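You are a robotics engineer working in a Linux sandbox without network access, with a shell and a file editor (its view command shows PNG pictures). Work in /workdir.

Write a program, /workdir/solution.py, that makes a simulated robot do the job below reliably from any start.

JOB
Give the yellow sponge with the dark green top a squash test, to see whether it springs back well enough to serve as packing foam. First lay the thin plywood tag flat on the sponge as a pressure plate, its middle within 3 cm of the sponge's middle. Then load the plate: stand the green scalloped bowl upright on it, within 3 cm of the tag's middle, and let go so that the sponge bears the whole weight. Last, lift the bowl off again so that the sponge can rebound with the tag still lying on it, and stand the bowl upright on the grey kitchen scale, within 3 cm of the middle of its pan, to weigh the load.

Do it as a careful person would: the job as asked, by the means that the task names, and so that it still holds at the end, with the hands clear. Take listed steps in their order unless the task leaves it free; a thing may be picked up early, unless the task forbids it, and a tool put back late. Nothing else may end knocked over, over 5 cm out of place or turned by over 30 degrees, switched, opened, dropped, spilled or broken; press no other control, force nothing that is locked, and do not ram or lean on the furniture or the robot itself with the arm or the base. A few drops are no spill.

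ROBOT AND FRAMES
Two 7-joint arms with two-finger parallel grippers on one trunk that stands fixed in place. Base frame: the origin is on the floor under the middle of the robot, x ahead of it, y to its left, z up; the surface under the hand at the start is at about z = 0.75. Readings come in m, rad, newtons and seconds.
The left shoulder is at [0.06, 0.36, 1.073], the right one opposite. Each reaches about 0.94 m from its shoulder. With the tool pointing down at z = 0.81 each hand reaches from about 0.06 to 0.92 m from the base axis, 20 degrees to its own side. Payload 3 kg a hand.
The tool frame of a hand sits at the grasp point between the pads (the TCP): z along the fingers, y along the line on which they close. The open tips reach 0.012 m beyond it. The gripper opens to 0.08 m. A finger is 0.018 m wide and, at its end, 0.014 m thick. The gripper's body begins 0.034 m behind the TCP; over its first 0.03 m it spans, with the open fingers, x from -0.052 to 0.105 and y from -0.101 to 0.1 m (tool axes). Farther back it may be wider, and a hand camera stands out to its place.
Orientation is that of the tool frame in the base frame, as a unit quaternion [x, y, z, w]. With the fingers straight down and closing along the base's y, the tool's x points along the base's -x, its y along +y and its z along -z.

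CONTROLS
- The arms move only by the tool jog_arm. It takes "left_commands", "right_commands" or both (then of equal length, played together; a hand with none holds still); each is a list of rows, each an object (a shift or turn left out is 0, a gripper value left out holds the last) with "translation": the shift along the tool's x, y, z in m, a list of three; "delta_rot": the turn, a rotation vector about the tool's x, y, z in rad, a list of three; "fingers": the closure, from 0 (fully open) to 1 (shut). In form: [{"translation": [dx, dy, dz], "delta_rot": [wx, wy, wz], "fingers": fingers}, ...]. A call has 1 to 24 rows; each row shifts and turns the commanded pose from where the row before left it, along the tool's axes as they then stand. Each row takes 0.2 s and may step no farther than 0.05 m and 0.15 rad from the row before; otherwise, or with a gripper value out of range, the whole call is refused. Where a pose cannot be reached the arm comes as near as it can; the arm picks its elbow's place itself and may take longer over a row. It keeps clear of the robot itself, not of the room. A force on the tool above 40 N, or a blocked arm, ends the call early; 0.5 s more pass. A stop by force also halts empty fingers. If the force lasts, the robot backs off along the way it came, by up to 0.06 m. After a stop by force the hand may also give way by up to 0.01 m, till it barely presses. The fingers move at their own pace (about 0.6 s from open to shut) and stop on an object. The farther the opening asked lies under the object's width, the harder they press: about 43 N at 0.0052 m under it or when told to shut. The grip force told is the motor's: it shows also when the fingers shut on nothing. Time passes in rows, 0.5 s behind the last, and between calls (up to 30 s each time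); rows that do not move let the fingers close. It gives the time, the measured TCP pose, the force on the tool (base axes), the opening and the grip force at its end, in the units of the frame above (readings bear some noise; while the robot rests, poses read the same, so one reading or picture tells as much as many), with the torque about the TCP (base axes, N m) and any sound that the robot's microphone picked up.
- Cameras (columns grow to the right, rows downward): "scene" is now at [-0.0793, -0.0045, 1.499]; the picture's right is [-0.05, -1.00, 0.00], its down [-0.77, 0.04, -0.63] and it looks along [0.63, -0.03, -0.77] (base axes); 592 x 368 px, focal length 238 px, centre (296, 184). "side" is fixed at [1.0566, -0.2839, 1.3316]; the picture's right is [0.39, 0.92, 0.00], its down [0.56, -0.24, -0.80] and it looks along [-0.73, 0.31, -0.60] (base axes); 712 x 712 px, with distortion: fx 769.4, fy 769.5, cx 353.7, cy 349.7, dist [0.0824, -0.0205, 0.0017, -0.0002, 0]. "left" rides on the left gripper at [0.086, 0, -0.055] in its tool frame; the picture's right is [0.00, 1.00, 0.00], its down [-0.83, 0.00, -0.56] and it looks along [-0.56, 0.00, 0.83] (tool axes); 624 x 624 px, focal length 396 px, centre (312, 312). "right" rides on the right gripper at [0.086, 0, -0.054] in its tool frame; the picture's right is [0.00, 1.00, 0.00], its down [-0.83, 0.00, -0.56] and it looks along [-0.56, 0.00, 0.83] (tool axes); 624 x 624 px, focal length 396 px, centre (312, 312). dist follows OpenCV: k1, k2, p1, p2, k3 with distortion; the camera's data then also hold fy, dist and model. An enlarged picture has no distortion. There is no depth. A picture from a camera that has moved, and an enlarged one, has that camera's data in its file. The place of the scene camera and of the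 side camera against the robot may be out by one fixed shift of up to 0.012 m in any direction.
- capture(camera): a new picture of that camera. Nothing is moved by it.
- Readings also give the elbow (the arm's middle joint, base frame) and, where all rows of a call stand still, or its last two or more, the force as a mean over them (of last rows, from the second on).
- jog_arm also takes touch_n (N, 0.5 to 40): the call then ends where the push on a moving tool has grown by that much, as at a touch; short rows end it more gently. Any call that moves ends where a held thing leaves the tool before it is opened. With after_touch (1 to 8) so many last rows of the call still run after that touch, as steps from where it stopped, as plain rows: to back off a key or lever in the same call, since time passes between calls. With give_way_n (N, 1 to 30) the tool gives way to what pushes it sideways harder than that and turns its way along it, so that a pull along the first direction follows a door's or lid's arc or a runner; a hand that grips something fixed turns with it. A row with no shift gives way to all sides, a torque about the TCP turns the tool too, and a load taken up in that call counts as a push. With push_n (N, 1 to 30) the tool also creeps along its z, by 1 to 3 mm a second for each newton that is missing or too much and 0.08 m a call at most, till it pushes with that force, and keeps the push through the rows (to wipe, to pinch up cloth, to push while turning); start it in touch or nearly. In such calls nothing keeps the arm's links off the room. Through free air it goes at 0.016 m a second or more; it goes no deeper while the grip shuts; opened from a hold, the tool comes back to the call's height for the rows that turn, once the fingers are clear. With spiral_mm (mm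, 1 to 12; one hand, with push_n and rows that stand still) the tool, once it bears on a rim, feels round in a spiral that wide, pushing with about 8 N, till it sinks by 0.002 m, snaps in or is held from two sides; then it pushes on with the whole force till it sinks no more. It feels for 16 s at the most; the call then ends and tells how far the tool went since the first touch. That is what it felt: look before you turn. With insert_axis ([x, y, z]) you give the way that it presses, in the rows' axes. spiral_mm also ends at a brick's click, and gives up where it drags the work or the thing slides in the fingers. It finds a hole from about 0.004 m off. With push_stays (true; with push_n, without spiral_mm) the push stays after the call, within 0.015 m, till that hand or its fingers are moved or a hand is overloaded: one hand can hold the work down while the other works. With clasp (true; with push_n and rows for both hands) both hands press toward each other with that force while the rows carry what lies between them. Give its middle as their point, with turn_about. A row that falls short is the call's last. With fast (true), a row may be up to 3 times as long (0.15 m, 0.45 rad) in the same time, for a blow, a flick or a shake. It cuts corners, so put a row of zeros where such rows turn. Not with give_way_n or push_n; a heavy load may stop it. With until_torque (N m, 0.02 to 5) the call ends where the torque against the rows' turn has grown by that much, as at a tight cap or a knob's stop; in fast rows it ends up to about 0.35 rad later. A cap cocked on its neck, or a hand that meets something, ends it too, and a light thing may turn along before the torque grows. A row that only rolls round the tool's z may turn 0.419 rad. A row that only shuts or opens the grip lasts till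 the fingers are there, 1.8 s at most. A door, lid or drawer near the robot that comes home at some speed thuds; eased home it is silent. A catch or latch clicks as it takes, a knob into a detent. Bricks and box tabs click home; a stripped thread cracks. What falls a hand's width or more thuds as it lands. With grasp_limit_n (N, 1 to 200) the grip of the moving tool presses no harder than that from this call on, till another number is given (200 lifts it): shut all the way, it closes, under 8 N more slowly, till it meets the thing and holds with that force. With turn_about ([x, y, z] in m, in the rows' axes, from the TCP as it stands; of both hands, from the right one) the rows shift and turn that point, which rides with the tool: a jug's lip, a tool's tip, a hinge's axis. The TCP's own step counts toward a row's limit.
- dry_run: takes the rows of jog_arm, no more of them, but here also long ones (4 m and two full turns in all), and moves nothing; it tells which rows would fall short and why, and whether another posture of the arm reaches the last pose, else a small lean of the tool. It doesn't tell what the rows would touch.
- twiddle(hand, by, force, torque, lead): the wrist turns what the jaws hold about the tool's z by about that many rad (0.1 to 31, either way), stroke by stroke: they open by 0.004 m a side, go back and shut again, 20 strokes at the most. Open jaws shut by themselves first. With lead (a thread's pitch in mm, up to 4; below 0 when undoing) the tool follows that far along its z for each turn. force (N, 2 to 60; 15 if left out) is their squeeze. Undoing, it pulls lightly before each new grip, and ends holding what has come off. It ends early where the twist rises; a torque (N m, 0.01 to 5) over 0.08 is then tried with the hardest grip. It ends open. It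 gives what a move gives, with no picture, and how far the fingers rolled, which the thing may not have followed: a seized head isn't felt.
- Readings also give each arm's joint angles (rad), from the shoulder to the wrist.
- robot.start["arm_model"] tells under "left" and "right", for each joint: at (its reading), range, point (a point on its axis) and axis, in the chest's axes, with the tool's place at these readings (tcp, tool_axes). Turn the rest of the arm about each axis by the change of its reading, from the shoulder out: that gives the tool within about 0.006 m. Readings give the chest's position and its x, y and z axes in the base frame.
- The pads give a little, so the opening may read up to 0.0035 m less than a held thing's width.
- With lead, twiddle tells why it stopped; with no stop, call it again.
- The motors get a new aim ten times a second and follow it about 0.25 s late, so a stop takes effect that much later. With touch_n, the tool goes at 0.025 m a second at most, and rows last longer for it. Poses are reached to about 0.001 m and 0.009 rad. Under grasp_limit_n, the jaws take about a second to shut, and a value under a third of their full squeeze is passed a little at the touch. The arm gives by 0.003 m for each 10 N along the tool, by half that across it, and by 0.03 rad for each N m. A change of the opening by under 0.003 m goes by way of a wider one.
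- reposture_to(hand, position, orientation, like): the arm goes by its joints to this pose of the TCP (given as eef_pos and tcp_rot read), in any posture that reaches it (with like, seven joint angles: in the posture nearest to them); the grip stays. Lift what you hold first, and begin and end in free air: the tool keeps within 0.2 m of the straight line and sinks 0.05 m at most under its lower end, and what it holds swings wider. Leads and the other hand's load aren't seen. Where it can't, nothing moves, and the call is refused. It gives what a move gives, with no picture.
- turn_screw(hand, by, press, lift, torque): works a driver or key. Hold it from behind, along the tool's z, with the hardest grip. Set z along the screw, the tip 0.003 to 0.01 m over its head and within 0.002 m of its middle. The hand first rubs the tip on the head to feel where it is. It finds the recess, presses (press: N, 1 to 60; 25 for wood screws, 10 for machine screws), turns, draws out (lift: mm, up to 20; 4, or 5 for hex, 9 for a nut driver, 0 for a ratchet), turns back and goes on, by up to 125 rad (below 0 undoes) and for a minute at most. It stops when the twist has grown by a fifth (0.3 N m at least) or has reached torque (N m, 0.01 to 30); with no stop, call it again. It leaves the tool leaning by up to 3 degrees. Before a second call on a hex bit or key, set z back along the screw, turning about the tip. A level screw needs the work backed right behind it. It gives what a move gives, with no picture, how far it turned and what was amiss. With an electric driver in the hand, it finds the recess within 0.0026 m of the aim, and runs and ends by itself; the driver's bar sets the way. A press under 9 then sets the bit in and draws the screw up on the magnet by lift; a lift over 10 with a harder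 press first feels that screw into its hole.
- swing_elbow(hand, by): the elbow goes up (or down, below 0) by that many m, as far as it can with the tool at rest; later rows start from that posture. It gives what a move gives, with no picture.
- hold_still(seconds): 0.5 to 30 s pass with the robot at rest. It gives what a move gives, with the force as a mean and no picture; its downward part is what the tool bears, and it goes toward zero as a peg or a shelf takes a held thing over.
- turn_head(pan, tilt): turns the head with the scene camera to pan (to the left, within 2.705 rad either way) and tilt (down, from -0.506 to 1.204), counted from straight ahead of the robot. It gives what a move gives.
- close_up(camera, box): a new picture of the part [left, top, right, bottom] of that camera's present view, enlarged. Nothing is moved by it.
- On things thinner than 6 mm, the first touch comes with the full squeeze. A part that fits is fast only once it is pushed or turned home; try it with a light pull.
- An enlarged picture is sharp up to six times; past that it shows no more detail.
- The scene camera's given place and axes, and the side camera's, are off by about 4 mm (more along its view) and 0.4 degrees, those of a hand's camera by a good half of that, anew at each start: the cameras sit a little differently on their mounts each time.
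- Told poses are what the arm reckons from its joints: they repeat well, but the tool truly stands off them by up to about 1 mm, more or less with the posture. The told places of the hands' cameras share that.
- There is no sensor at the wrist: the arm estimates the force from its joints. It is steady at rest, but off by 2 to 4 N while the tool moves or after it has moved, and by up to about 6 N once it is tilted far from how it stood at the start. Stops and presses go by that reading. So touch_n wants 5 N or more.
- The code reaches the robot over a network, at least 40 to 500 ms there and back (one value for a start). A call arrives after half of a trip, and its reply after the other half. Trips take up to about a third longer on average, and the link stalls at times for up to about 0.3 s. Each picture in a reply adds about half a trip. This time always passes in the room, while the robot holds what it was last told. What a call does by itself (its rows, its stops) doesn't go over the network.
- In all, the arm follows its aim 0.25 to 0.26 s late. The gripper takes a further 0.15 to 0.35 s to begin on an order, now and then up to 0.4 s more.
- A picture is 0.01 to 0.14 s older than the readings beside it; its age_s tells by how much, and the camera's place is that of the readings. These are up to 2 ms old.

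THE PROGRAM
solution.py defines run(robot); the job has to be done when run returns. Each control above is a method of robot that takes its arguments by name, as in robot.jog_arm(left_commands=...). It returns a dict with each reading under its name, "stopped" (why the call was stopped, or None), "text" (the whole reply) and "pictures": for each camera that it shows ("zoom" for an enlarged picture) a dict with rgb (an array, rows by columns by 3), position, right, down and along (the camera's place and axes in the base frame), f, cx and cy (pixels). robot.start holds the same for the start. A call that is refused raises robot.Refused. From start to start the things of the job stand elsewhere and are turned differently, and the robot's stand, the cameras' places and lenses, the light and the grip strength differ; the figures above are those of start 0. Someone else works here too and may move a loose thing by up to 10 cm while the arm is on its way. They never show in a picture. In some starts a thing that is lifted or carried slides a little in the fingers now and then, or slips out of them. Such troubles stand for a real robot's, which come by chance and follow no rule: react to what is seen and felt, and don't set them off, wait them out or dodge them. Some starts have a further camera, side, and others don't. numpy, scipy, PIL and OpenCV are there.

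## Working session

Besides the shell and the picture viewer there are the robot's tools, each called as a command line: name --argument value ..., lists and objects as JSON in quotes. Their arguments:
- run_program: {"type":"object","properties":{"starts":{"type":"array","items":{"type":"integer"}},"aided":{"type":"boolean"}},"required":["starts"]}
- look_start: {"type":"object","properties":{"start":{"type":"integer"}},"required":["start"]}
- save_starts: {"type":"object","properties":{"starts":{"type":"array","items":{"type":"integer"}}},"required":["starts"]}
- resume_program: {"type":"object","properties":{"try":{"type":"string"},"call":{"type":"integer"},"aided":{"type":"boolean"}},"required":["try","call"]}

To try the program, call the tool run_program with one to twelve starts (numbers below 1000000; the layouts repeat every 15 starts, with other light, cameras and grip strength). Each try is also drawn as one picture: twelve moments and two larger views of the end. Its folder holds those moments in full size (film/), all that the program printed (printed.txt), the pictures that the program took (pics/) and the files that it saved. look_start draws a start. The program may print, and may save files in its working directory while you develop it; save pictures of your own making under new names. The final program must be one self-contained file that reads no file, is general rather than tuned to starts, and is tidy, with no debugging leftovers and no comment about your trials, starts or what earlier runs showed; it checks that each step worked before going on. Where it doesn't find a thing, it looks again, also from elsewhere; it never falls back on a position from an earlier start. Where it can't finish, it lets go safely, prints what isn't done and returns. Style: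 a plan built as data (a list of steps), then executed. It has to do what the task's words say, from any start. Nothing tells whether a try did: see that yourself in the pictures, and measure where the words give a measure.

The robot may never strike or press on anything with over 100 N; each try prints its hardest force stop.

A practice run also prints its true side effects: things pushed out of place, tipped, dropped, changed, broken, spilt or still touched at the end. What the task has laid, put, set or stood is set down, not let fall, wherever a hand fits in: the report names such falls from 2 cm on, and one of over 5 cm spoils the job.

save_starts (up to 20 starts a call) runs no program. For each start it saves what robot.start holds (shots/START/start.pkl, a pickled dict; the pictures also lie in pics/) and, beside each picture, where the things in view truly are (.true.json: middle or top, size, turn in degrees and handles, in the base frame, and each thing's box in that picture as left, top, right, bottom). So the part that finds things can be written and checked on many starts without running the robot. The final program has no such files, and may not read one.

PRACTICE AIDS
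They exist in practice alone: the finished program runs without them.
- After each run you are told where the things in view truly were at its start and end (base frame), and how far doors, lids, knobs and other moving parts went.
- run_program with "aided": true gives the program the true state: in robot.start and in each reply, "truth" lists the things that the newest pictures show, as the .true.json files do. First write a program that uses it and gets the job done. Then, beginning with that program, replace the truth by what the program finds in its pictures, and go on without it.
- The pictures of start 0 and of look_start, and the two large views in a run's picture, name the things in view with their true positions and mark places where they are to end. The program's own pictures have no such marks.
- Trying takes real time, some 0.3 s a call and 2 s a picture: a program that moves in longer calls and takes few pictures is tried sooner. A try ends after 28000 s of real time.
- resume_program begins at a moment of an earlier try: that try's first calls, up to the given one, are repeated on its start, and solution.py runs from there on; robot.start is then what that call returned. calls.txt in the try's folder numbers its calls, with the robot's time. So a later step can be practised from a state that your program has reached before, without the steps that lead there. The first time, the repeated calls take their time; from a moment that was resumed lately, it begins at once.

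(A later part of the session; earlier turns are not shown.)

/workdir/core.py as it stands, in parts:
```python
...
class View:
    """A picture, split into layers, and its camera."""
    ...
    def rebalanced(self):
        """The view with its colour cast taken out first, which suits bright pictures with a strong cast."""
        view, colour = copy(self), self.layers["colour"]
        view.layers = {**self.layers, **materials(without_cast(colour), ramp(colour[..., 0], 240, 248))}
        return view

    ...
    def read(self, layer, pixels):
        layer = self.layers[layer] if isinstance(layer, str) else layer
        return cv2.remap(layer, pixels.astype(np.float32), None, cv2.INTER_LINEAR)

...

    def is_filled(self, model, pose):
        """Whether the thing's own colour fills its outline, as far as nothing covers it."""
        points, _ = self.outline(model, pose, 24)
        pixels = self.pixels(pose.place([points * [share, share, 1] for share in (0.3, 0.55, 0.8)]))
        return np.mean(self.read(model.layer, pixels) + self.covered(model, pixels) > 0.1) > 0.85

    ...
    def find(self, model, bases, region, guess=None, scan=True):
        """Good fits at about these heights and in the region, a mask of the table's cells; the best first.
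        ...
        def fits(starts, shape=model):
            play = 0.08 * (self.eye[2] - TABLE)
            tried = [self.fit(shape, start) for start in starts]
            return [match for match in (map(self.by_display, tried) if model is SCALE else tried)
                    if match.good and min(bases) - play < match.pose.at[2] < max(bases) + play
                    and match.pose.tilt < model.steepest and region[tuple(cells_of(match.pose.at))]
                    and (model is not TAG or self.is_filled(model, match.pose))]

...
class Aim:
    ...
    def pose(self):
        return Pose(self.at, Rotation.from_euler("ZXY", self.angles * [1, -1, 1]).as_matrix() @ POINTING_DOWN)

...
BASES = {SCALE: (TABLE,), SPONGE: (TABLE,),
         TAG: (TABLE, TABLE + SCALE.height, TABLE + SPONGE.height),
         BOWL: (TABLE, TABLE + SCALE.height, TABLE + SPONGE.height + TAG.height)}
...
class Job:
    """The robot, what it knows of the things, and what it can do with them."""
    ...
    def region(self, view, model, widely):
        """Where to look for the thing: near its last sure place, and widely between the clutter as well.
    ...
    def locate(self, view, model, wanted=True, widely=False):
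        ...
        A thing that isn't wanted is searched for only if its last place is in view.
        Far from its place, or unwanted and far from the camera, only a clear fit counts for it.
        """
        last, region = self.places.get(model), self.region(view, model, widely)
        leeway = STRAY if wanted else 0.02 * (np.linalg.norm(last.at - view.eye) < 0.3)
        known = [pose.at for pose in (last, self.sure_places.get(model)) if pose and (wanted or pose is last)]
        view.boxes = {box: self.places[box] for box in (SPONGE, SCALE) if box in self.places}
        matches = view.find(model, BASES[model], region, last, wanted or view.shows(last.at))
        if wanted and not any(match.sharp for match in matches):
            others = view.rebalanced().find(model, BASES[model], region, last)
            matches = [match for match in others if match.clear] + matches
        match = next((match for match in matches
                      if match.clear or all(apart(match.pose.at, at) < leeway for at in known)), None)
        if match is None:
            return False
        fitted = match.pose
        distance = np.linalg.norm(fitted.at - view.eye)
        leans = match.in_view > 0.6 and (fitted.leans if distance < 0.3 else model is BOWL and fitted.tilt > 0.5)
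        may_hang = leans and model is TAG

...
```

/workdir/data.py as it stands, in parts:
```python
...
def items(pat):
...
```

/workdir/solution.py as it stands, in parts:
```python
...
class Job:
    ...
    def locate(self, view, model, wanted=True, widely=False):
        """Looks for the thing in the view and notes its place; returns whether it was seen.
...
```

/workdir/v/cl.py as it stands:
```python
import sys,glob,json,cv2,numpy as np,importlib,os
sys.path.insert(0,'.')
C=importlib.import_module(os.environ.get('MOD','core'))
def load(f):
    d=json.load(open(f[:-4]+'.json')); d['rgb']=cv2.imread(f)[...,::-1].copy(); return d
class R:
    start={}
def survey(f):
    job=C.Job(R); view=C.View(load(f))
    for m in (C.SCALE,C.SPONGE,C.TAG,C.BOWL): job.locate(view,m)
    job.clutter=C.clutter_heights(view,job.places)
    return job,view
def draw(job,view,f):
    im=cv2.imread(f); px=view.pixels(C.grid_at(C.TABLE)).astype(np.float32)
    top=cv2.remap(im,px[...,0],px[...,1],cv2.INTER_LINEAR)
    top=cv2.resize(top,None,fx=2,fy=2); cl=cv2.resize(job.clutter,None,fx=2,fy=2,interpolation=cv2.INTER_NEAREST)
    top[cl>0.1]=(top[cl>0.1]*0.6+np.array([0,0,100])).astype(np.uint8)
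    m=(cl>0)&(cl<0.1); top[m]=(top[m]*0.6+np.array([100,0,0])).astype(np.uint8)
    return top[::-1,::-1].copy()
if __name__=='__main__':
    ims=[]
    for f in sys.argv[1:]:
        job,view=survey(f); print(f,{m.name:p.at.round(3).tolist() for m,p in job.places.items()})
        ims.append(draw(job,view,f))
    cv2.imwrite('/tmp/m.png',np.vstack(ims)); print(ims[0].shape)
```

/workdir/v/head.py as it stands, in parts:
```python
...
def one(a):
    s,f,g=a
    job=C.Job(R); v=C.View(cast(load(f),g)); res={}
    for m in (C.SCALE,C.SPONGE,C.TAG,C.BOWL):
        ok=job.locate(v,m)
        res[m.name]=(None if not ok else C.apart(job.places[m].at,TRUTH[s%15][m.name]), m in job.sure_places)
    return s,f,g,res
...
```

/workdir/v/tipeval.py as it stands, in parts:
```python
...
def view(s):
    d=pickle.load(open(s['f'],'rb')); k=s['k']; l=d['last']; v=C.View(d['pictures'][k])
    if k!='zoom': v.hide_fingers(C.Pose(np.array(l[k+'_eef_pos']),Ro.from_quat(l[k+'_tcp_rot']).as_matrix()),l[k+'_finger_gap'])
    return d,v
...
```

View /tmp/m.png

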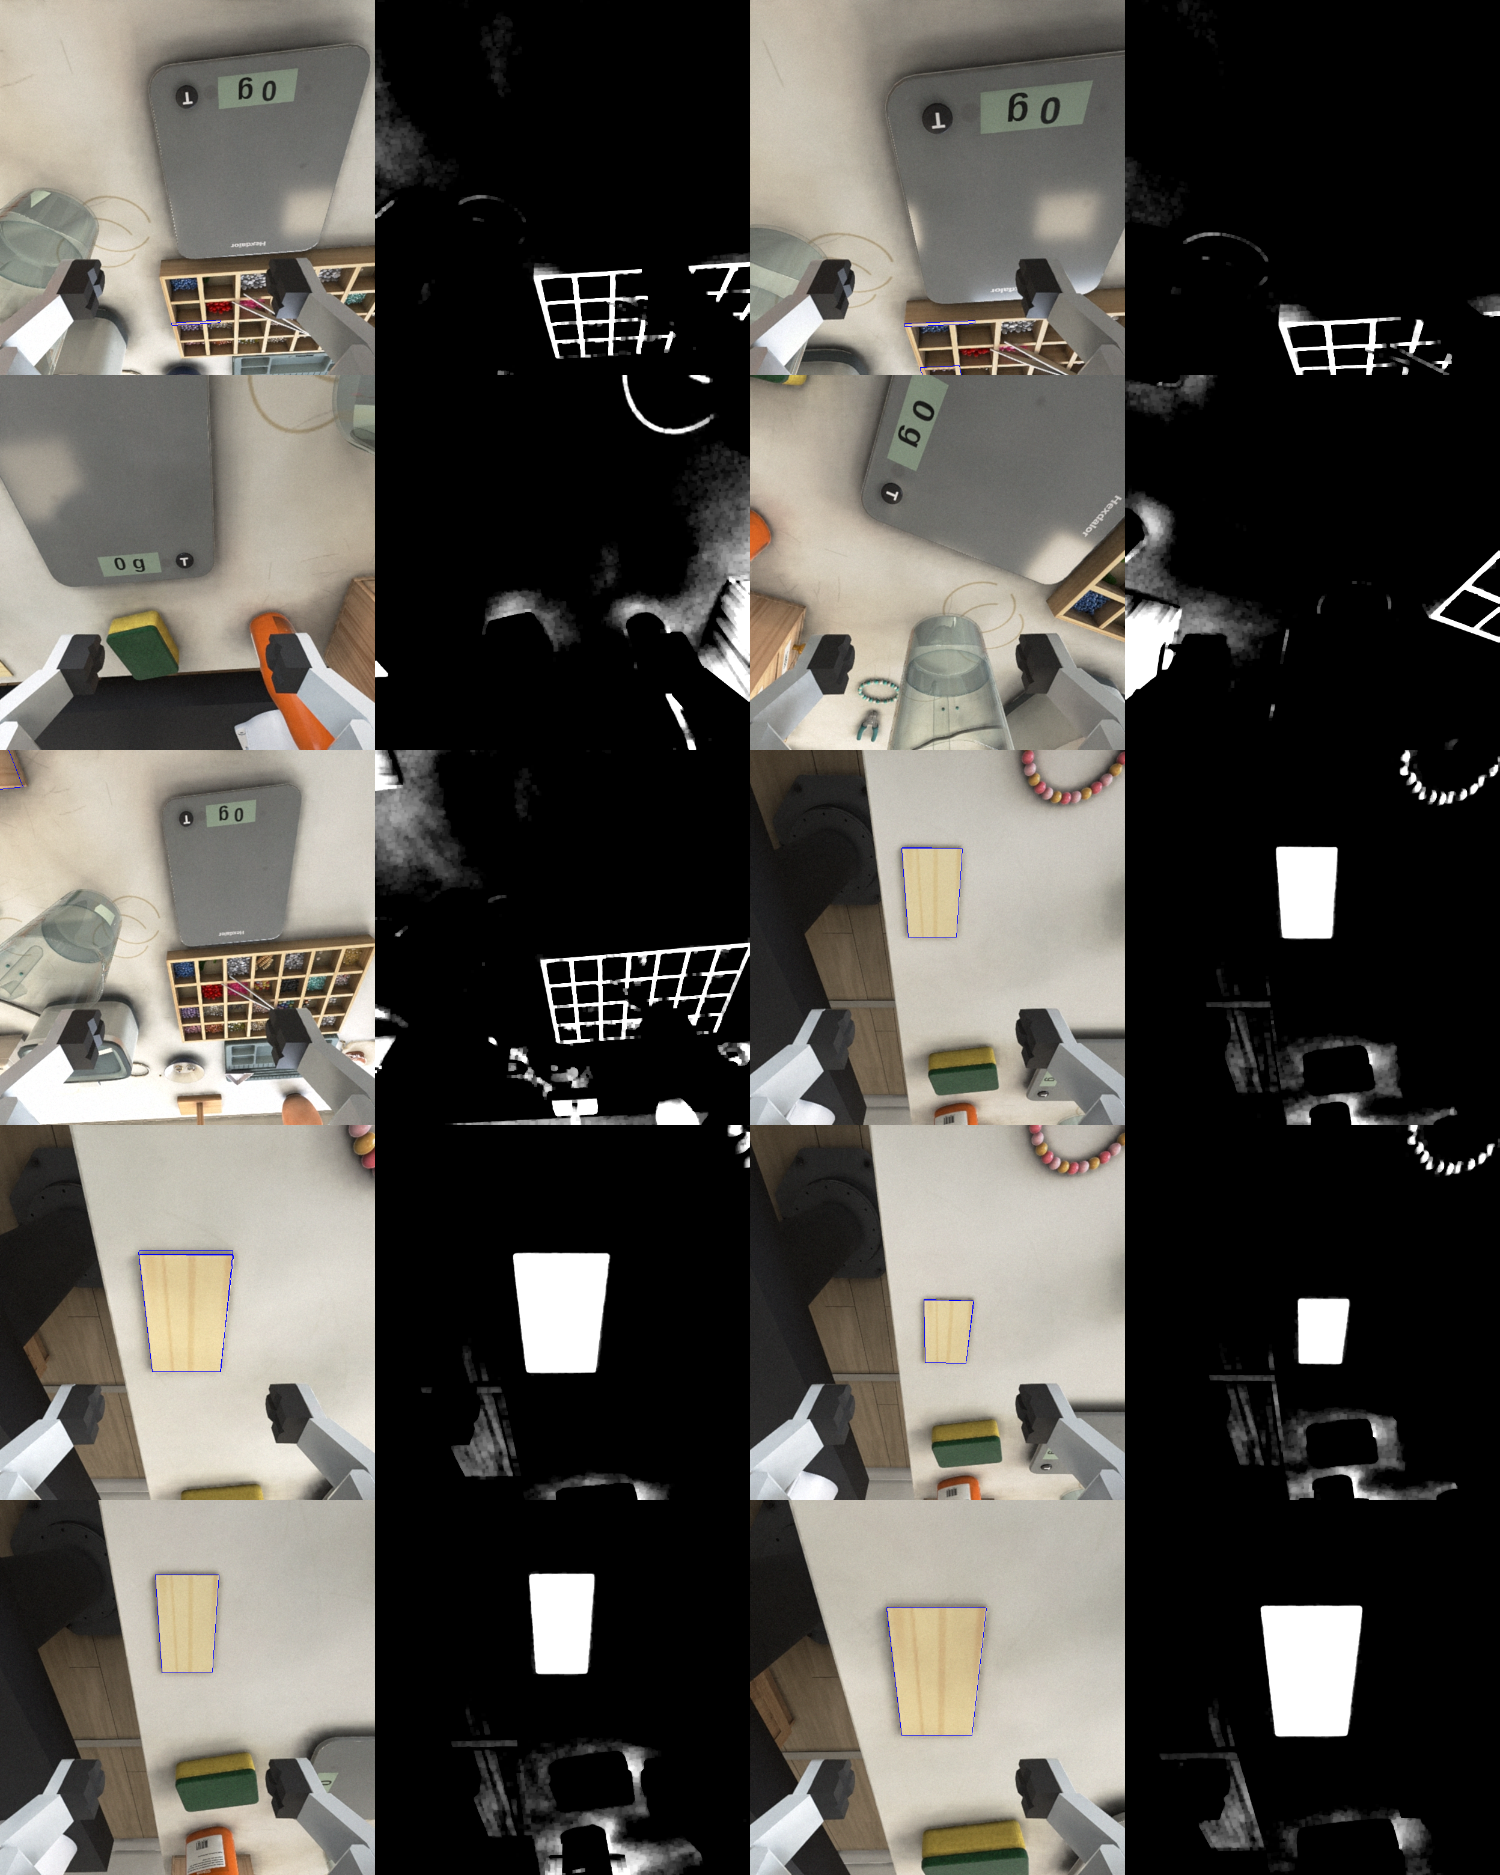

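```bash
cd /workdir && python - <<'E'
def sub(path, old, new):
    s=open(path).read(); assert s.count(old)==1,(path,old,s.count(old)); open(path,'w').write(s.replace(old,new))
V='src/b_vision.py'; J='src/e_job.py'
sub(J,'''        if wanted and not any(match.sharp for match in matches):
            others = view.rebalanced().find(model, BASES[model], region, last)
            matches = [match for match in others if match.clear] + matches
''','''        if widely or wanted and not any(match.sharp for match in matches):
            to_beat = max((match.merit + 0.05 for match in matches if match.clear), default=0.0)
            others = view.rebalanced().find(model, BASES[model], region, last)
            matches = [match for match in others if match.clear and match.merit > to_beat] + matches
''')
sub(V,'''    def is_filled(self, model, pose):
        """Whether the thing's own colour fills its outline, as far as nothing covers it."""
''','''    def shows_face(self, model, pose):
        """Whether the plate isn't seen edge-on, and its own colour fills its outline where nothing covers it."""
        ray = self.eye - pose.at
        if abs(ray @ pose.axes[:, 2]) < 0.2 * np.linalg.norm(ray):
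            return False
''')
sub(V,'self.is_filled(model, match.pose)','self.shows_face(model, match.pose)')
E
./build.sh; awk 'length>115' core.py
sed -i 's/ok=job.locate(v,m)$/ok=job.locate(v,m,widely=True)/' v/head.py
python - <<'E'
import sys
sys.path.insert(0,'.'); sys.path.insert(0,'v')
from head import *
for f in ('runs/058_start12506/pics/006_zoom.png','runs/058_start12506/pics/028_zoom.png'):
    print(one((12506,f,(1,1,1)))[3])
    v=C.View(load(f)); job=C.Job(R)
    for w in (v,v.rebalanced()): print([(m.pose.at.round(3).tolist(),round(m.pose.tilt,2),round(m.support,2)) for m in w.find(C.TAG,C.BASES[C.TAG],job.region(v,C.TAG,True))[:2]])
E
python v/head.py "(1,1,1)" "(1.12,1,0.88)"; python v/handeval.py | head -1; sed -n 1,12p v/wedge.py
```

```text
{'scale': (0.004335230394587336, True), 'sponge': (0.002258645566057351, True), 'tag': (0.00397017740939605, True), 'bowl': (0.0072847676273980295, True)}
[([0.55, -0.201, 0.795], np.float64(0.29), np.float64(0.8)), ([0.629, -0.202, 0.794], np.float64(0.29), np.float64(0.78))]
[([0.342, 0.131, 0.747], np.float64(0.1), np.float64(1.0)), ([0.336, 0.129, 0.757], np.float64(0.12), np.float64(1.0))]
{'scale': (0.004333884391345757, True), 'sponge': (0.0022607915989336885, True), 'tag': (0.003951671543730737, True), 'bowl': (0.007293064610471437, True)}
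[([0.622, -0.2, 0.799], np.float64(0.29), np.float64(0.74)), ([0.548, -0.201, 0.796], np.float64(0.27), np.float64(0.71))]
[([0.342, 0.132, 0.746], np.float64(0.1), np.float64(1.0)), ([0.336, 0.13, 0.756], np.float64(0.12), np.float64(1.0))]
cast (1, 1, 1) 103 pictures
   scale missed [10676] wrong [] unclear 9 [8, 13, 22, 6044, 721, 10188, 11896, 11957, 12872]
   sponge missed [] wrong [] unclear 0 []
   tag missed [12567] wrong [] unclear 0 []
   bowl missed [] wrong [(660, 'sure'), (11347, 'sure')] unclear 0 []
cast (1.12, 1, 0.88) 103 pictures
   scale missed [8, 10188, 10676, 11774, 11896, 11957] wrong [(22, ''), (12384, '')] unclear 4 [13, 6044, 721, 12872]
   sponge missed [] wrong [] unclear 0 []
   tag missed [10, 5, 12, 23, 3041, 416, 10798, 11225, 11652, 11774, 12140] wrong [(29, ''), (35, ''), (10127, ''), (12384, '')] unclear 1 [12567]
   bowl missed [12384] wrong [(660, 'sure'), (11347, 'sure')] unclear 0 []
tag 358 lost 0 unclear 1 mean support 0.9965 moved>4mm 0
import sys,glob,pickle,cv2,numpy as np,dataclasses
sys.path.insert(0,'/workdir')
import core as C
np.set_printoptions(precision=3,suppress=True)
def go(TAG):
  for r,t0,t1 in (('033_start0',135,150),('033_start2',95,126),('033_start5',114,250)):
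    o=[]
    for f in sorted(glob.glob(f'runs/{r}/*.pkl')):
        d=pickle.load(open(f,'rb')); t=d['last']['time_s']
        if not t0<=t<=t1 or 'left' not in d['pictures']: continue
        T={x['name']:x for x in d['truth']}
        if 'plywood gift tag' not in T or 'sponge' not in T or d['last']['left_finger_gap']<0.02 and 'bring_over' in d['where']: continue
```

```bash
cd /workdir && cp solution_v9.py.txt /tmp/old9.py && MOD=old9 python - <<'E'
import sys
sys.path.insert(0,'/tmp'); sys.path.insert(0,'.'); sys.path.insert(0,'v')
from head import *
f='runs/058_start12506/pics/006_zoom.png'
for order in ((C.SCALE,C.SPONGE,C.TAG,C.BOWL),):
    v=C.View(load(f)); job=C.Job(R)
    for m in order: job.locate(v,m,widely=True)
    print({m.name:(p.at.round(3).tolist(),m in job.sure_places) for m,p in job.places.items()})
    v.boxes={b:job.places[b] for b in (C.SPONGE,C.SCALE)}; job=C.Job(R)
    print([(m.pose.at.round(3).tolist(),round(m.pose.tilt,2),round(m.in_view,2),round(m.support,2)) for m in v.find(C.TAG,C.BASES[C.TAG],job.region(v,C.TAG,True))[:3]])
E
head -24 runs/058_start12506/calls.txt | cut -c1-80 | tr '\n' ';'; diff runs/058_start12506/solution.py solution_v9.py.txt && echo same; python -c "
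import json
for n in ('010','012','017'): print(json.load(open(f'runs/058_start12506/pics/{n}_left.json'))['position'])"
```

```text
{'scale': ([0.604, -0.152, 0.75], True), 'sponge': ([0.383, -0.141, 0.75], True), 'tag': ([0.557, -0.21, 0.768], True), 'bowl': ([0.58, 0.134, 0.75], True)}
[([0.559, -0.211, 0.765], np.float64(0.33), np.float64(0.68), np.float64(0.96)), ([0.55, -0.201, 0.795], np.float64(0.29), np.float64(1.0), np.float64(0.8)), ([0.629, -0.202, 0.794], np.float64(0.29), np.float64(1.0), np.float64(0.78))]
1 2.6 s jog_arm;2 4.8 s jog_arm;3 6.2 s turn_head;4 6.3 s capture;5 6.6 s close_up;6 7.6 s dry_run;7 13.0 s jog_arm;8 13.2 s capture;9 15.1 s jog_arm;10 15.2 s capture;11 16.2 s dry_run;12 21.6 s jog_arm;13 22.5 s jog_arm;14 22.6 s capture;15 23.9 s dry_run;16 27.7 s jog_arm;17 27.9 s capture;18 31.9 s jog_arm;19 32.1 s capture;20 37.3 s jog_arm;21 38.4 s turn_head;22 38.6 s capture;23 38.8 s close_up;24 39.6 s dry_run;same
[0.4699, -0.201, 0.9648]
[0.4716, -0.2013, 0.9053]
[0.6424, -0.2171, 0.9646]
```

```bash
cd /workdir && cp core.py solution.py && cp core.py solution_v10.py.txt && rm -rf src_v10 && cp -r src src_v10 && python -c "import solution"
```

```text
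(no output)
```

run_program --starts '[12933,12994,13055,13116,13177,13238,13299,13360,13421,13482,13543,13604]'

```text
start 12933: the program ran to its end; ended at 98 s after 65 calls; force stops 0; side effects: none; picture: runs/059_start12933/film.png
truly, at the start (base frame, m): plywood gift tag middle [0.406, 0.053, 0.751], turned 90.0 degrees; sponge middle [0.345, -0.185, 0.766]; green scalloped bowl middle [0.584, 0.102, 0.775], turned -45.0 degrees; kitchen scale pan top [0.618, -0.15, 0.768], turned -90.0 degrees; glue remover spray trigger middle [0.343, -0.33, 0.93], turned to -0.0 degrees (shut 0.0, open 20.0); glue remover spray middle [0.37, -0.315, 0.862], turned 30.0 degrees; kitchen scale tare button middle [0.514, -0.205, 0.769], slid to -0.0 (shut 0.0, open 0.002); measuring jug middle [0.65, -0.39, 0.822], turned -70.0 degrees; kitchen scale middle [0.6, -0.15, 0.759], turned -90.0 degrees; repairs drawer middle [0.389, -0.449, 0.772], slid to 0.0 (shut 0.0, open 0.11); green bead strand middle [0.757, -0.199, 0.756]; beaded wire bangle middle [0.43, 0.24, 0.753], turned 90.0 degrees; peach bead strand middle [0.756, -0.102, 0.759]; pink bead strand middle [0.573, 0.332, 0.759]; peach bead strand middle [0.758, -0.092, 0.757]; peach bead strand middle [0.763, -0.085, 0.757]
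truly, at the end (base frame, m): plywood gift tag middle [0.347, -0.183, 0.784], turned 78.0 degrees; sponge middle [0.345, -0.185, 0.766]; green scalloped bowl middle [0.619, -0.151, 0.793], turned -45.0 degrees; kitchen scale pan top [0.618, -0.15, 0.768], turned -90.0 degrees; glue remover spray trigger middle [0.343, -0.33, 0.93], turned to -0.0 degrees (shut 0.0, open 20.0); toggles drawer middle [0.389, -0.449, 0.884], slid to 0.0 (shut 0.0, open 0.11); steel hoops drawer middle [0.389, -0.556, 0.884], slid to 0.0 (shut 0.0, open 0.11); jewellery box lid middle [0.405, 0.41, 0.806], turned to -0.0 degrees (shut 0.0, open 100.0); glue remover spray middle [0.37, -0.315, 0.862], turned 30.0 degrees; star charms drawer middle [0.389, -0.664, 0.884], slid to 0.0 (shut 0.0, open 0.11); findings chest middle [0.385, -0.61, 0.837], turned 90.0 degrees; repairs drawer middle [0.389, -0.449, 0.772], slid to 0.0 (shut 0.0, open 0.11); walnut jewellery box middle [0.405, 0.41, 0.775], turned 90.0 degrees; measuring jug middle [0.65, -0.39, 0.822], turned -70.0 degrees; blue bead strand middle [0.581, 0.477, 0.76]; pink bead strand middle [0.573, 0.332, 0.759]
truly, parts that move: glue remover spray trigger turns from 0 (shut) to 20 (open) degrees: -0 at the start, -0 to -0 on the way, -0 at the end; kitchen scale tare button slides from 0 (shut) to 2 (open) mm: -0 at the start, -0 to -0 on the way, -0 at the end; repairs drawer slides from 0 (shut) to 110 (open) mm: 0 at the start, 0 to 0 on the way, 0 at the end; jewellery box lid turns from 0 (shut) to 100 (open) degrees: -0 at the start, -0 to -0 on the way, -0 at the end; wood beads drawer slides from 0 (shut) to 110 (open) mm: 0 at the start, 0 to 0 on the way, 0 at the end; toggles drawer slides from 0 (shut) to 110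 (open) mm: 0 at the start, 0 to 0 on the way, 0 at the end; brass wire drawer slides from 0 (shut) to 110 (open) mm: 0 at the start, 0 to 0 on the way, 0 at the end; waxed cord drawer slides from 0 (shut) to 110 (open) mm: 0 at the start, 0 to 0 on the way, 0 at the end
done: find the four things
done: lay the tag on the sponge
done: stand the bowl on the tag
done: let the sponge bear the bowl
done: stand the bowl on the scale
done: see that the tag still lies on the sponge
done: take the hands clear

start 12994: the program ran to its end; ended at 100 s after 74 calls; force stops 0; side effects: none; picture: runs/059_start12994/film.png
truly, at the start (base frame, m): plywood gift tag middle [0.468, -0.002, 0.751], turned 90.0 degrees; sponge middle [0.333, -0.056, 0.766]; green scalloped bowl middle [0.601, 0.213, 0.775], turned 102.0 degrees; kitchen scale pan top [0.568, -0.15, 0.768], turned -90.0 degrees; kitchen scale middle [0.55, -0.15, 0.759], turned -90.0 degrees; kitchen scale tare button middle [0.464, -0.205, 0.769], slid to -0.0 (shut 0.0, open 0.002); green bead strand middle [0.696, -0.183, 0.758]; green bead strand middle [0.707, -0.199, 0.756]; measuring jug middle [0.6, -0.39, 0.822], turned -70.0 degrees; peach bead strand middle [0.706, -0.102, 0.759]; peach bead strand middle [0.708, -0.092, 0.757]; peach bead strand middle [0.713, -0.085, 0.757]; peach bead strand middle [0.722, -0.081, 0.757]; jelly heart bead middle [0.754, -0.104, 0.756], turned 90.0 degrees; jelly heart bead middle [0.754, -0.097, 0.756], turned 157.0 degrees; jelly heart bead middle [0.755, -0.09, 0.756], turned -136.0 degrees
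truly, at the end (base frame, m): plywood gift tag middle [0.332, -0.057, 0.784], turned 116.0 degrees; sponge middle [0.333, -0.056, 0.766]; green scalloped bowl middle [0.567, -0.15, 0.793], turned 97.0 degrees; kitchen scale pan top [0.568, -0.15, 0.768], turned -90.0 degrees; toggles drawer middle [0.339, -0.449, 0.884], slid to 0.0 (shut 0.0, open 0.11); glue remover spray trigger middle [0.293, -0.33, 0.93], turned to -0.0 degrees (shut 0.0, open 20.0); steel hoops drawer middle [0.339, -0.556, 0.884], slid to 0.0 (shut 0.0, open 0.11); jewellery box lid middle [0.355, 0.41, 0.806], turned to -0.0 degrees (shut 0.0, open 100.0); brass wire drawer middle [0.339, -0.556, 0.828], slid to 0.0 (shut 0.0, open 0.11); measuring jug middle [0.6, -0.39, 0.822], turned -70.0 degrees; glue remover spray middle [0.32, -0.315, 0.862], turned 30.0 degrees; star charms drawer middle [0.339, -0.664, 0.884], slid to 0.0 (shut 0.0, open 0.11); findings chest middle [0.335, -0.61, 0.837], turned 90.0 degrees; repairs drawer middle [0.339, -0.449, 0.772], slid to 0.0 (shut 0.0, open 0.11); blue bead strand middle [0.531, 0.477, 0.76]; walnut jewellery box middle [0.355, 0.41, 0.775], turned 90.0 degrees
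truly, parts that move: kitchen scale tare button slides from 0 (shut) to 2 (open) mm: -0 at the start, -0 to -0 on the way, -0 at the end; glue remover spray trigger turns from 0 (shut) to 20 (open) degrees: -0 at the start, -0 to -0 on the way, -0 at the end; steel hoops drawer slides from 0 (shut) to 110 (open) mm: 0 at the start, 0 to 0 on the way, 0 at the end; jewellery box lid turns from 0 (shut) to 100 (open) degrees: -0 at the start, -0 to -0 on the way, -0 at the end; brass wire drawer slides from 0 (shut) to 110 (open) mm: 0 at the start, 0 to 0 on the way, 0 at the end; star charms drawer slides from 0 (shut) to 110 (open) mm: 0 at the start, 0 to 0 on the way, 0 at the end; repairs drawer slides from 0 (shut) to 110 (open) mm: 0 at the start, 0 to 0 on the way, 0 at the end; waxed cord drawer slides from 0 (shut) to 110 (open) mm: 0 at the start, 0 to 0 on the way, 0 at the end
done: find the four things
done: lay the tag on the sponge
done: stand the bowl on the tag
done: let the sponge bear the bowl
done: stand the bowl on the scale
done: see that the tag still lies on the sponge
done: take the hands clear

start 13055: the program ran to its end; ended at 140 s after 76 calls; force stops 0; side effects: none; picture: runs/059_start13055/film.png
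truly, at the start (base frame, m): plywood gift tag middle [0.632, 0.14, 0.751], turned 90.0 degrees; sponge middle [0.46, 0.126, 0.766]; green scalloped bowl middle [0.624, 0.273, 0.775], turned -96.0 degrees; kitchen scale pan top [0.618, -0.1, 0.768], turned -90.0 degrees; measuring jug middle [0.65, -0.34, 0.822], turned -70.0 degrees; jewellery box lid middle [0.405, 0.46, 0.806], turned to -0.0 degrees (shut 0.0, open 100.0); beaded wire bangle middle [0.43, 0.29, 0.753], turned 90.0 degrees; kitchen scale middle [0.6, -0.1, 0.759], turned -90.0 degrees; kitchen scale tare button middle [0.514, -0.155, 0.769], slid to -0.0 (shut 0.0, open 0.002); green bead strand middle [0.746, -0.133, 0.758]; green bead strand middle [0.757, -0.149, 0.756]; walnut jewellery box middle [0.405, 0.46, 0.775], turned 90.0 degrees; pink bead strand middle [0.573, 0.382, 0.759]; glue remover spray trigger middle [0.343, -0.28, 0.93], turned to -0.0 degrees (shut 0.0, open 20.0); glue remover spray middle [0.37, -0.265, 0.862], turned 30.0 degrees; peach bead strand middle [0.756, -0.052, 0.759]
truly, at the end (base frame, m): plywood gift tag middle [0.459, 0.127, 0.784], turned 64.0 degrees; sponge middle [0.46, 0.126, 0.766]; green scalloped bowl middle [0.616, -0.102, 0.793], turned -96.0 degrees; kitchen scale pan top [0.618, -0.1, 0.768], turned -90.0 degrees; toggles drawer middle [0.389, -0.399, 0.884], slid to 0.0 (shut 0.0, open 0.11); steel hoops drawer middle [0.389, -0.506, 0.884], slid to 0.0 (shut 0.0, open 0.11); glue remover spray trigger middle [0.343, -0.28, 0.93], turned to -0.0 degrees (shut 0.0, open 20.0); star charms drawer middle [0.389, -0.614, 0.884], slid to 0.0 (shut 0.0, open 0.11); wood beads drawer middle [0.389, -0.399, 0.828], slid to 0.0 (shut 0.0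, open 0.11); brass wire drawer middle [0.389, -0.506, 0.828], slid to 0.0 (shut 0.0, open 0.11); findings chest middle [0.385, -0.56, 0.837], turned 90.0 degrees; jewellery box lid middle [0.405, 0.46, 0.806], turned to -0.0 degrees (shut 0.0, open 100.0); glue remover spray middle [0.37, -0.265, 0.862], turned 30.0 degrees; repairs drawer middle [0.389, -0.399, 0.772], slid to 0.0 (shut 0.0, open 0.11); tags drawer middle [0.389, -0.506, 0.772], slid to 0.0 (shut 0.0, open 0.11); walnut jewellery box middle [0.405, 0.46, 0.775], turned 90.0 degrees
truly, parts that move: jewellery box lid turns from 0 (shut) to 100 (open) degrees: -0 at the start, -0 to -0 on the way, -0 at the end; kitchen scale tare button slides from 0 (shut) to 2 (open) mm: -0 at the start, -0 to -0 on the way, -0 at the end; glue remover spray trigger turns from 0 (shut) to 20 (open) degrees: -0 at the start, -0 to -0 on the way, -0 at the end; wood beads drawer slides from 0 (shut) to 110 (open) mm: 0 at the start, 0 to 0 on the way, 0 at the end; brass wire drawer slides from 0 (shut) to 110 (open) mm: 0 at the start, 0 to 0 on the way, 0 at the end; repairs drawer slides from 0 (shut) to 110 (open) mm: 0 at the start, 0 to 0 on the way, 0 at the end; tags drawer slides from 0 (shut) to 110 (open) mm: 0 at the start, 0 to 0 on the way, 0 at the end; toggles drawer slides from 0 (shut) to 110 (open) mm: 0 at the start, 0 to 0 on the way, 0 at the end
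done: find the four things
done: lay the tag on the sponge
done: stand the bowl on the tag
done: let the sponge bear the bowl
done: stand the bowl on the scale
done: see that the tag still lies on the sponge
done: take the hands clear

start 13116: the program ran to its end; ended at 87 s after 72 calls; force stops 0; side effects: none; picture: runs/059_start13116/film.png
truly, at the start (base frame, m): plywood gift tag middle [0.495, -0.009, 0.751], turned 90.0 degrees; sponge middle [0.359, -0.106, 0.766]; green scalloped bowl middle [0.606, 0.15, 0.775], turned -117.0 degrees; kitchen scale pan top [0.568, -0.2, 0.768], turned -90.0 degrees; glue remover spray trigger middle [0.293, -0.38, 0.93], turned to -0.0 degrees (shut 0.0, open 20.0); glue remover spray middle [0.32, -0.365, 0.862], turned 30.0 degrees; measuring jug middle [0.6, -0.44, 0.822], turned -70.0 degrees; kitchen scale tare button middle [0.464, -0.255, 0.769], slid to -0.0 (shut 0.0, open 0.002); pink bead strand middle [0.523, 0.282, 0.759]; toggles drawer middle [0.339, -0.499, 0.884], slid to 0.0 (shut 0.0, open 0.11); beaded wire bangle middle [0.38, 0.19, 0.753], turned 90.0 degrees; kitchen scale middle [0.55, -0.2, 0.759], turned -90.0 degrees; wood beads drawer middle [0.339, -0.499, 0.828], slid to 0.0 (shut 0.0, open 0.11); ash gem box middle [0.611, 0.36, 0.769], turned 91.0 degrees; rose pearl strand middle [0.764, 0.196, 0.759]; jewellery box lid middle [0.355, 0.36, 0.806], turned to -0.0 degrees (shut 0.0, open 100.0)
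truly, at the end (base frame, m): plywood gift tag middle [0.358, -0.103, 0.784], turned 138.0 degrees; sponge middle [0.359, -0.106, 0.766]; green scalloped bowl middle [0.569, -0.205, 0.793], turned -139.0 degrees; kitchen scale pan top [0.568, -0.2, 0.768], turned -90.0 degrees; glue remover spray trigger middle [0.293, -0.38, 0.93], turned to -0.0 degrees (shut 0.0, open 20.0); toggles drawer middle [0.339, -0.499, 0.884], slid to 0.0 (shut 0.0, open 0.11); steel hoops drawer middle [0.339, -0.606, 0.884], slid to 0.0 (shut 0.0, open 0.11); wood beads drawer middle [0.339, -0.499, 0.828], slid to 0.0 (shut 0.0, open 0.11); glue remover spray middle [0.32, -0.365, 0.862], turned 30.0 degrees; measuring jug middle [0.6, -0.44, 0.822], turned -70.0 degrees; jewellery box lid middle [0.355, 0.36, 0.806], turned to -0.0 degrees (shut 0.0, open 100.0); brass wire drawer middle [0.339, -0.606, 0.828], slid to 0.0 (shut 0.0, open 0.11); blue bead strand middle [0.531, 0.427, 0.76]; repairs drawer middle [0.339, -0.499, 0.772], slid to 0.0 (shut 0.0, open 0.11); walnut jewellery box middle [0.355, 0.36, 0.775], turned 90.0 degrees; ink pad middle [0.475, 0.545, 0.758], turned 90.0 degrees
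truly, parts that move: glue remover spray trigger turns from 0 (shut) to 20 (open) degrees: -0 at the start, -0 to -0 on the way, -0 at the end; kitchen scale tare button slides from 0 (shut) to 2 (open) mm: -0 at the start, -0 to -0 on the way, -0 at the end; toggles drawer slides from 0 (shut) to 110 (open) mm: 0 at the start, 0 to 0 on the way, 0 at the end; wood beads drawer slides from 0 (shut) to 110 (open) mm: 0 at the start, 0 to 0 on the way, 0 at the end; jewellery box lid turns from 0 (shut) to 100 (open) degrees: -0 at the start, -0 to -0 on the way, -0 at the end; repairs drawer slides from 0 (shut) to 110 (open) mm: 0 at the start, 0 to 0 on the way, 0 at the end; brass wire drawer slides from 0 (shut) to 110 (open) mm: 0 at the start, 0 to 0 on the way, 0 at the end; steel hoops drawer slides from 0 (shut) to 110 (open) mm: 0 at the start, 0 to 0 on the way, 0 at the end
done: find the four things
done: lay the tag on the sponge
setback: the bowl has moved
done: stand the bowl on the tag
done: let the sponge bear the bowl
done: stand the bowl on the scale
done: see that the tag still lies on the sponge
done: take the hands clear

start 13177: the program ran to its end; ended at 88 s after 65 calls; force stops 0; side effects: none; picture: runs/059_start13177/film.png
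truly, at the start (base frame, m): plywood gift tag middle [0.37, -0.05, 0.751], turned 90.0 degrees; sponge middle [0.57, 0.091, 0.766]; green scalloped bowl middle [0.665, 0.268, 0.775], turned -108.0 degrees; kitchen scale pan top [0.618, -0.1, 0.768], turned -90.0 degrees; glue remover spray trigger middle [0.344, -0.28, 0.93], turned to -0.0 degrees (shut 0.0, open 20.0); glue remover spray middle [0.37, -0.265, 0.862], turned 30.0 degrees; beaded wire bangle middle [0.43, 0.29, 0.753], turned 90.0 degrees; kitchen scale tare button middle [0.514, -0.155, 0.769], slid to -0.0 (shut 0.0, open 0.002); pink bead strand middle [0.573, 0.382, 0.759]; measuring jug middle [0.65, -0.34, 0.822], turned -70.0 degrees; toggles drawer middle [0.389, -0.399, 0.884], slid to 0.0 (shut 0.0, open 0.11); kitchen scale middle [0.6, -0.1, 0.759], turned -90.0 degrees; jewellery box lid middle [0.405, 0.46, 0.806], turned to -0.0 degrees (shut 0.0, open 100.0); wood beads drawer middle [0.389, -0.399, 0.828], slid to 0.0 (shut 0.0, open 0.11); walnut jewellery box middle [0.405, 0.46, 0.775], turned 90.0 degrees; ash gem box middle [0.661, 0.46, 0.769], turned 91.0 degrees
truly, at the end (base frame, m): plywood gift tag middle [0.57, 0.095, 0.784], turned 139.0 degrees; sponge middle [0.57, 0.091, 0.766]; green scalloped bowl middle [0.617, -0.1, 0.793], turned -118.0 degrees; kitchen scale pan top [0.618, -0.1, 0.768], turned -90.0 degrees; toggles drawer middle [0.389, -0.399, 0.884], slid to 0.0 (shut 0.0, open 0.11); steel hoops drawer middle [0.389, -0.506, 0.884], slid to 0.0 (shut 0.0, open 0.11); glue remover spray trigger middle [0.344, -0.28, 0.93], turned to -0.0 degrees (shut 0.0, open 20.0); star charms drawer middle [0.389, -0.614, 0.884], slid to 0.0 (shut 0.0, open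 0.11); wood beads drawer middle [0.389, -0.399, 0.828], slid to 0.0 (shut 0.0, open 0.11); findings chest middle [0.385, -0.56, 0.837], turned 90.0 degrees; jewellery box lid middle [0.405, 0.46, 0.806], turned to -0.0 degrees (shut 0.0, open 100.0); glue remover spray middle [0.37, -0.265, 0.862], turned 30.0 degrees; repairs drawer middle [0.389, -0.399, 0.772], slid to 0.0 (shut 0.0, open 0.11); walnut jewellery box middle [0.405, 0.46, 0.775], turned 90.0 degrees; measuring jug middle [0.65, -0.34, 0.822], turned -70.0 degrees; pink bead strand middle [0.573, 0.382, 0.759]
truly, parts that move: glue remover spray trigger turns from 0 (shut) to 20 (open) degrees: -0 at the start, -0 to -0 on the way, -0 at the end; kitchen scale tare button slides from 0 (shut) to 2 (open) mm: -0 at the start, -0 to -0 on the way, -0 at the end; toggles drawer slides from 0 (shut) to 110 (open) mm: 0 at the start, 0 to 0 on the way, 0 at the end; jewellery box lid turns from 0 (shut) to 100 (open) degrees: -0 at the start, -0 to -0 on the way, -0 at the end; wood beads drawer slides from 0 (shut) to 110 (open) mm: 0 at the start, 0 to 0 on the way, 0 at the end; repairs drawer slides from 0 (shut) to 110 (open) mm: 0 at the start, 0 to 0 on the way, 0 at the end; steel hoops drawer slides from 0 (shut) to 110 (open) mm: 0 at the start, 0 to 0 on the way, 0 at the end; star charms drawer slides from 0 (shut) to 110 (open) mm: 0 at the start, 0 to 0 on the way, 0 at the end
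done: find the four things
done: lay the tag on the sponge
done: stand the bowl on the tag
done: let the sponge bear the bowl
done: stand the bowl on the scale
done: see that the tag still lies on the sponge
done: take the hands clear

start 13238: the program ran to its end; ended at 104 s after 65 calls; force stops 0; side effects: none; picture: runs/059_start13238/film.png
truly, at the start (base frame, m): plywood gift tag middle [0.502, -0.053, 0.751], turned 90.0 degrees; sponge middle [0.298, -0.229, 0.766]; green scalloped bowl middle [0.574, 0.123, 0.775], turned -121.0 degrees; kitchen scale pan top [0.568, -0.2, 0.768], turned -90.0 degrees; glue remover spray trigger middle [0.294, -0.38, 0.93], turned to -0.0 degrees (shut 0.0, open 20.0); toggles drawer middle [0.339, -0.499, 0.884], slid to 0.0 (shut 0.0, open 0.11); glue remover spray middle [0.32, -0.365, 0.862], turned 30.0 degrees; measuring jug middle [0.6, -0.44, 0.822], turned -70.0 degrees; beaded wire bangle middle [0.38, 0.19, 0.753], turned 90.0 degrees; wood beads drawer middle [0.339, -0.499, 0.828], slid to 0.0 (shut 0.0, open 0.11); kitchen scale tare button middle [0.464, -0.255, 0.769], slid to -0.0 (shut 0.0, open 0.002); pink bead strand middle [0.523, 0.282, 0.759]; steel hoops drawer middle [0.339, -0.606, 0.884], slid to 0.0 (shut 0.0, open 0.11); repairs drawer middle [0.339, -0.499, 0.772], slid to 0.0 (shut 0.0, open 0.11); kitchen scale middle [0.55, -0.2, 0.759], turned -90.0 degrees; gold heart bead middle [0.705, -0.038, 0.756], turned -100.0 degrees
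truly, at the end (base frame, m): plywood gift tag middle [0.296, -0.229, 0.784], turned 84.0 degrees; sponge middle [0.304, -0.231, 0.766]; green scalloped bowl middle [0.567, -0.2, 0.793], turned 172.0 degrees; kitchen scale pan top [0.568, -0.2, 0.768], turned -90.0 degrees; glue remover spray trigger middle [0.294, -0.38, 0.93], turned to -0.0 degrees (shut 0.0, open 20.0); toggles drawer middle [0.339, -0.499, 0.884], slid to 0.0 (shut 0.0, open 0.11); steel hoops drawer middle [0.339, -0.606, 0.884], slid to 0.0 (shut 0.0, open 0.11); wood beads drawer middle [0.339, -0.499, 0.828], slid to 0.0 (shut 0.0, open 0.11); glue remover spray middle [0.32, -0.365, 0.862], turned 30.0 degrees; measuring jug middle [0.6, -0.44, 0.822], turned -70.0 degrees; jewellery box lid middle [0.355, 0.36, 0.806], turned to -0.0 degrees (shut 0.0, open 100.0); brass wire drawer middle [0.339, -0.606, 0.828], slid to 0.0 (shut 0.0, open 0.11); blue bead strand middle [0.531, 0.427, 0.76]; repairs drawer middle [0.339, -0.499, 0.772], slid to 0.0 (shut 0.0, open 0.11); walnut jewellery box middle [0.355, 0.36, 0.775], turned 90.0 degrees; star charms drawer middle [0.339, -0.714, 0.884], slid to 0.0 (shut 0.0, open 0.11)
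truly, parts that move: glue remover spray trigger turns from 0 (shut) to 20 (open) degrees: -0 at the start, -0 to -0 on the way, -0 at the end; toggles drawer slides from 0 (shut) to 110 (open) mm: 0 at the start, 0 to 0 on the way, 0 at the end; wood beads drawer slides from 0 (shut) to 110 (open) mm: 0 at the start, 0 to 0 on the way, 0 at the end; kitchen scale tare button slides from 0 (shut) to 2 (open) mm: -0 at the start, -0 to -0 on the way, -0 at the end; steel hoops drawer slides from 0 (shut) to 110 (open) mm: 0 at the start, 0 to 0 on the way, 0 at the end; repairs drawer slides from 0 (shut) to 110 (open) mm: 0 at the start, 0 to 0 on the way, 0 at the end; jewellery box lid turns from 0 (shut) to 100 (open) degrees: -0 at the start, -0 to -0 on the way, -0 at the end; brass wire drawer slides from 0 (shut) to 110 (open) mm: 0 at the start, 0 to 0 on the way, 0 at the end
done: find the four things
done: lay the tag on the sponge
done: stand the bowl on the tag
done: let the sponge bear the bowl
done: stand the bowl on the scale
done: see that the tag still lies on the sponge
done: take the hands clear

start 13299: the program ran to its end; ended at 95 s after 65 calls; force stops 0; side effects: none; picture: runs/059_start13299/film.png
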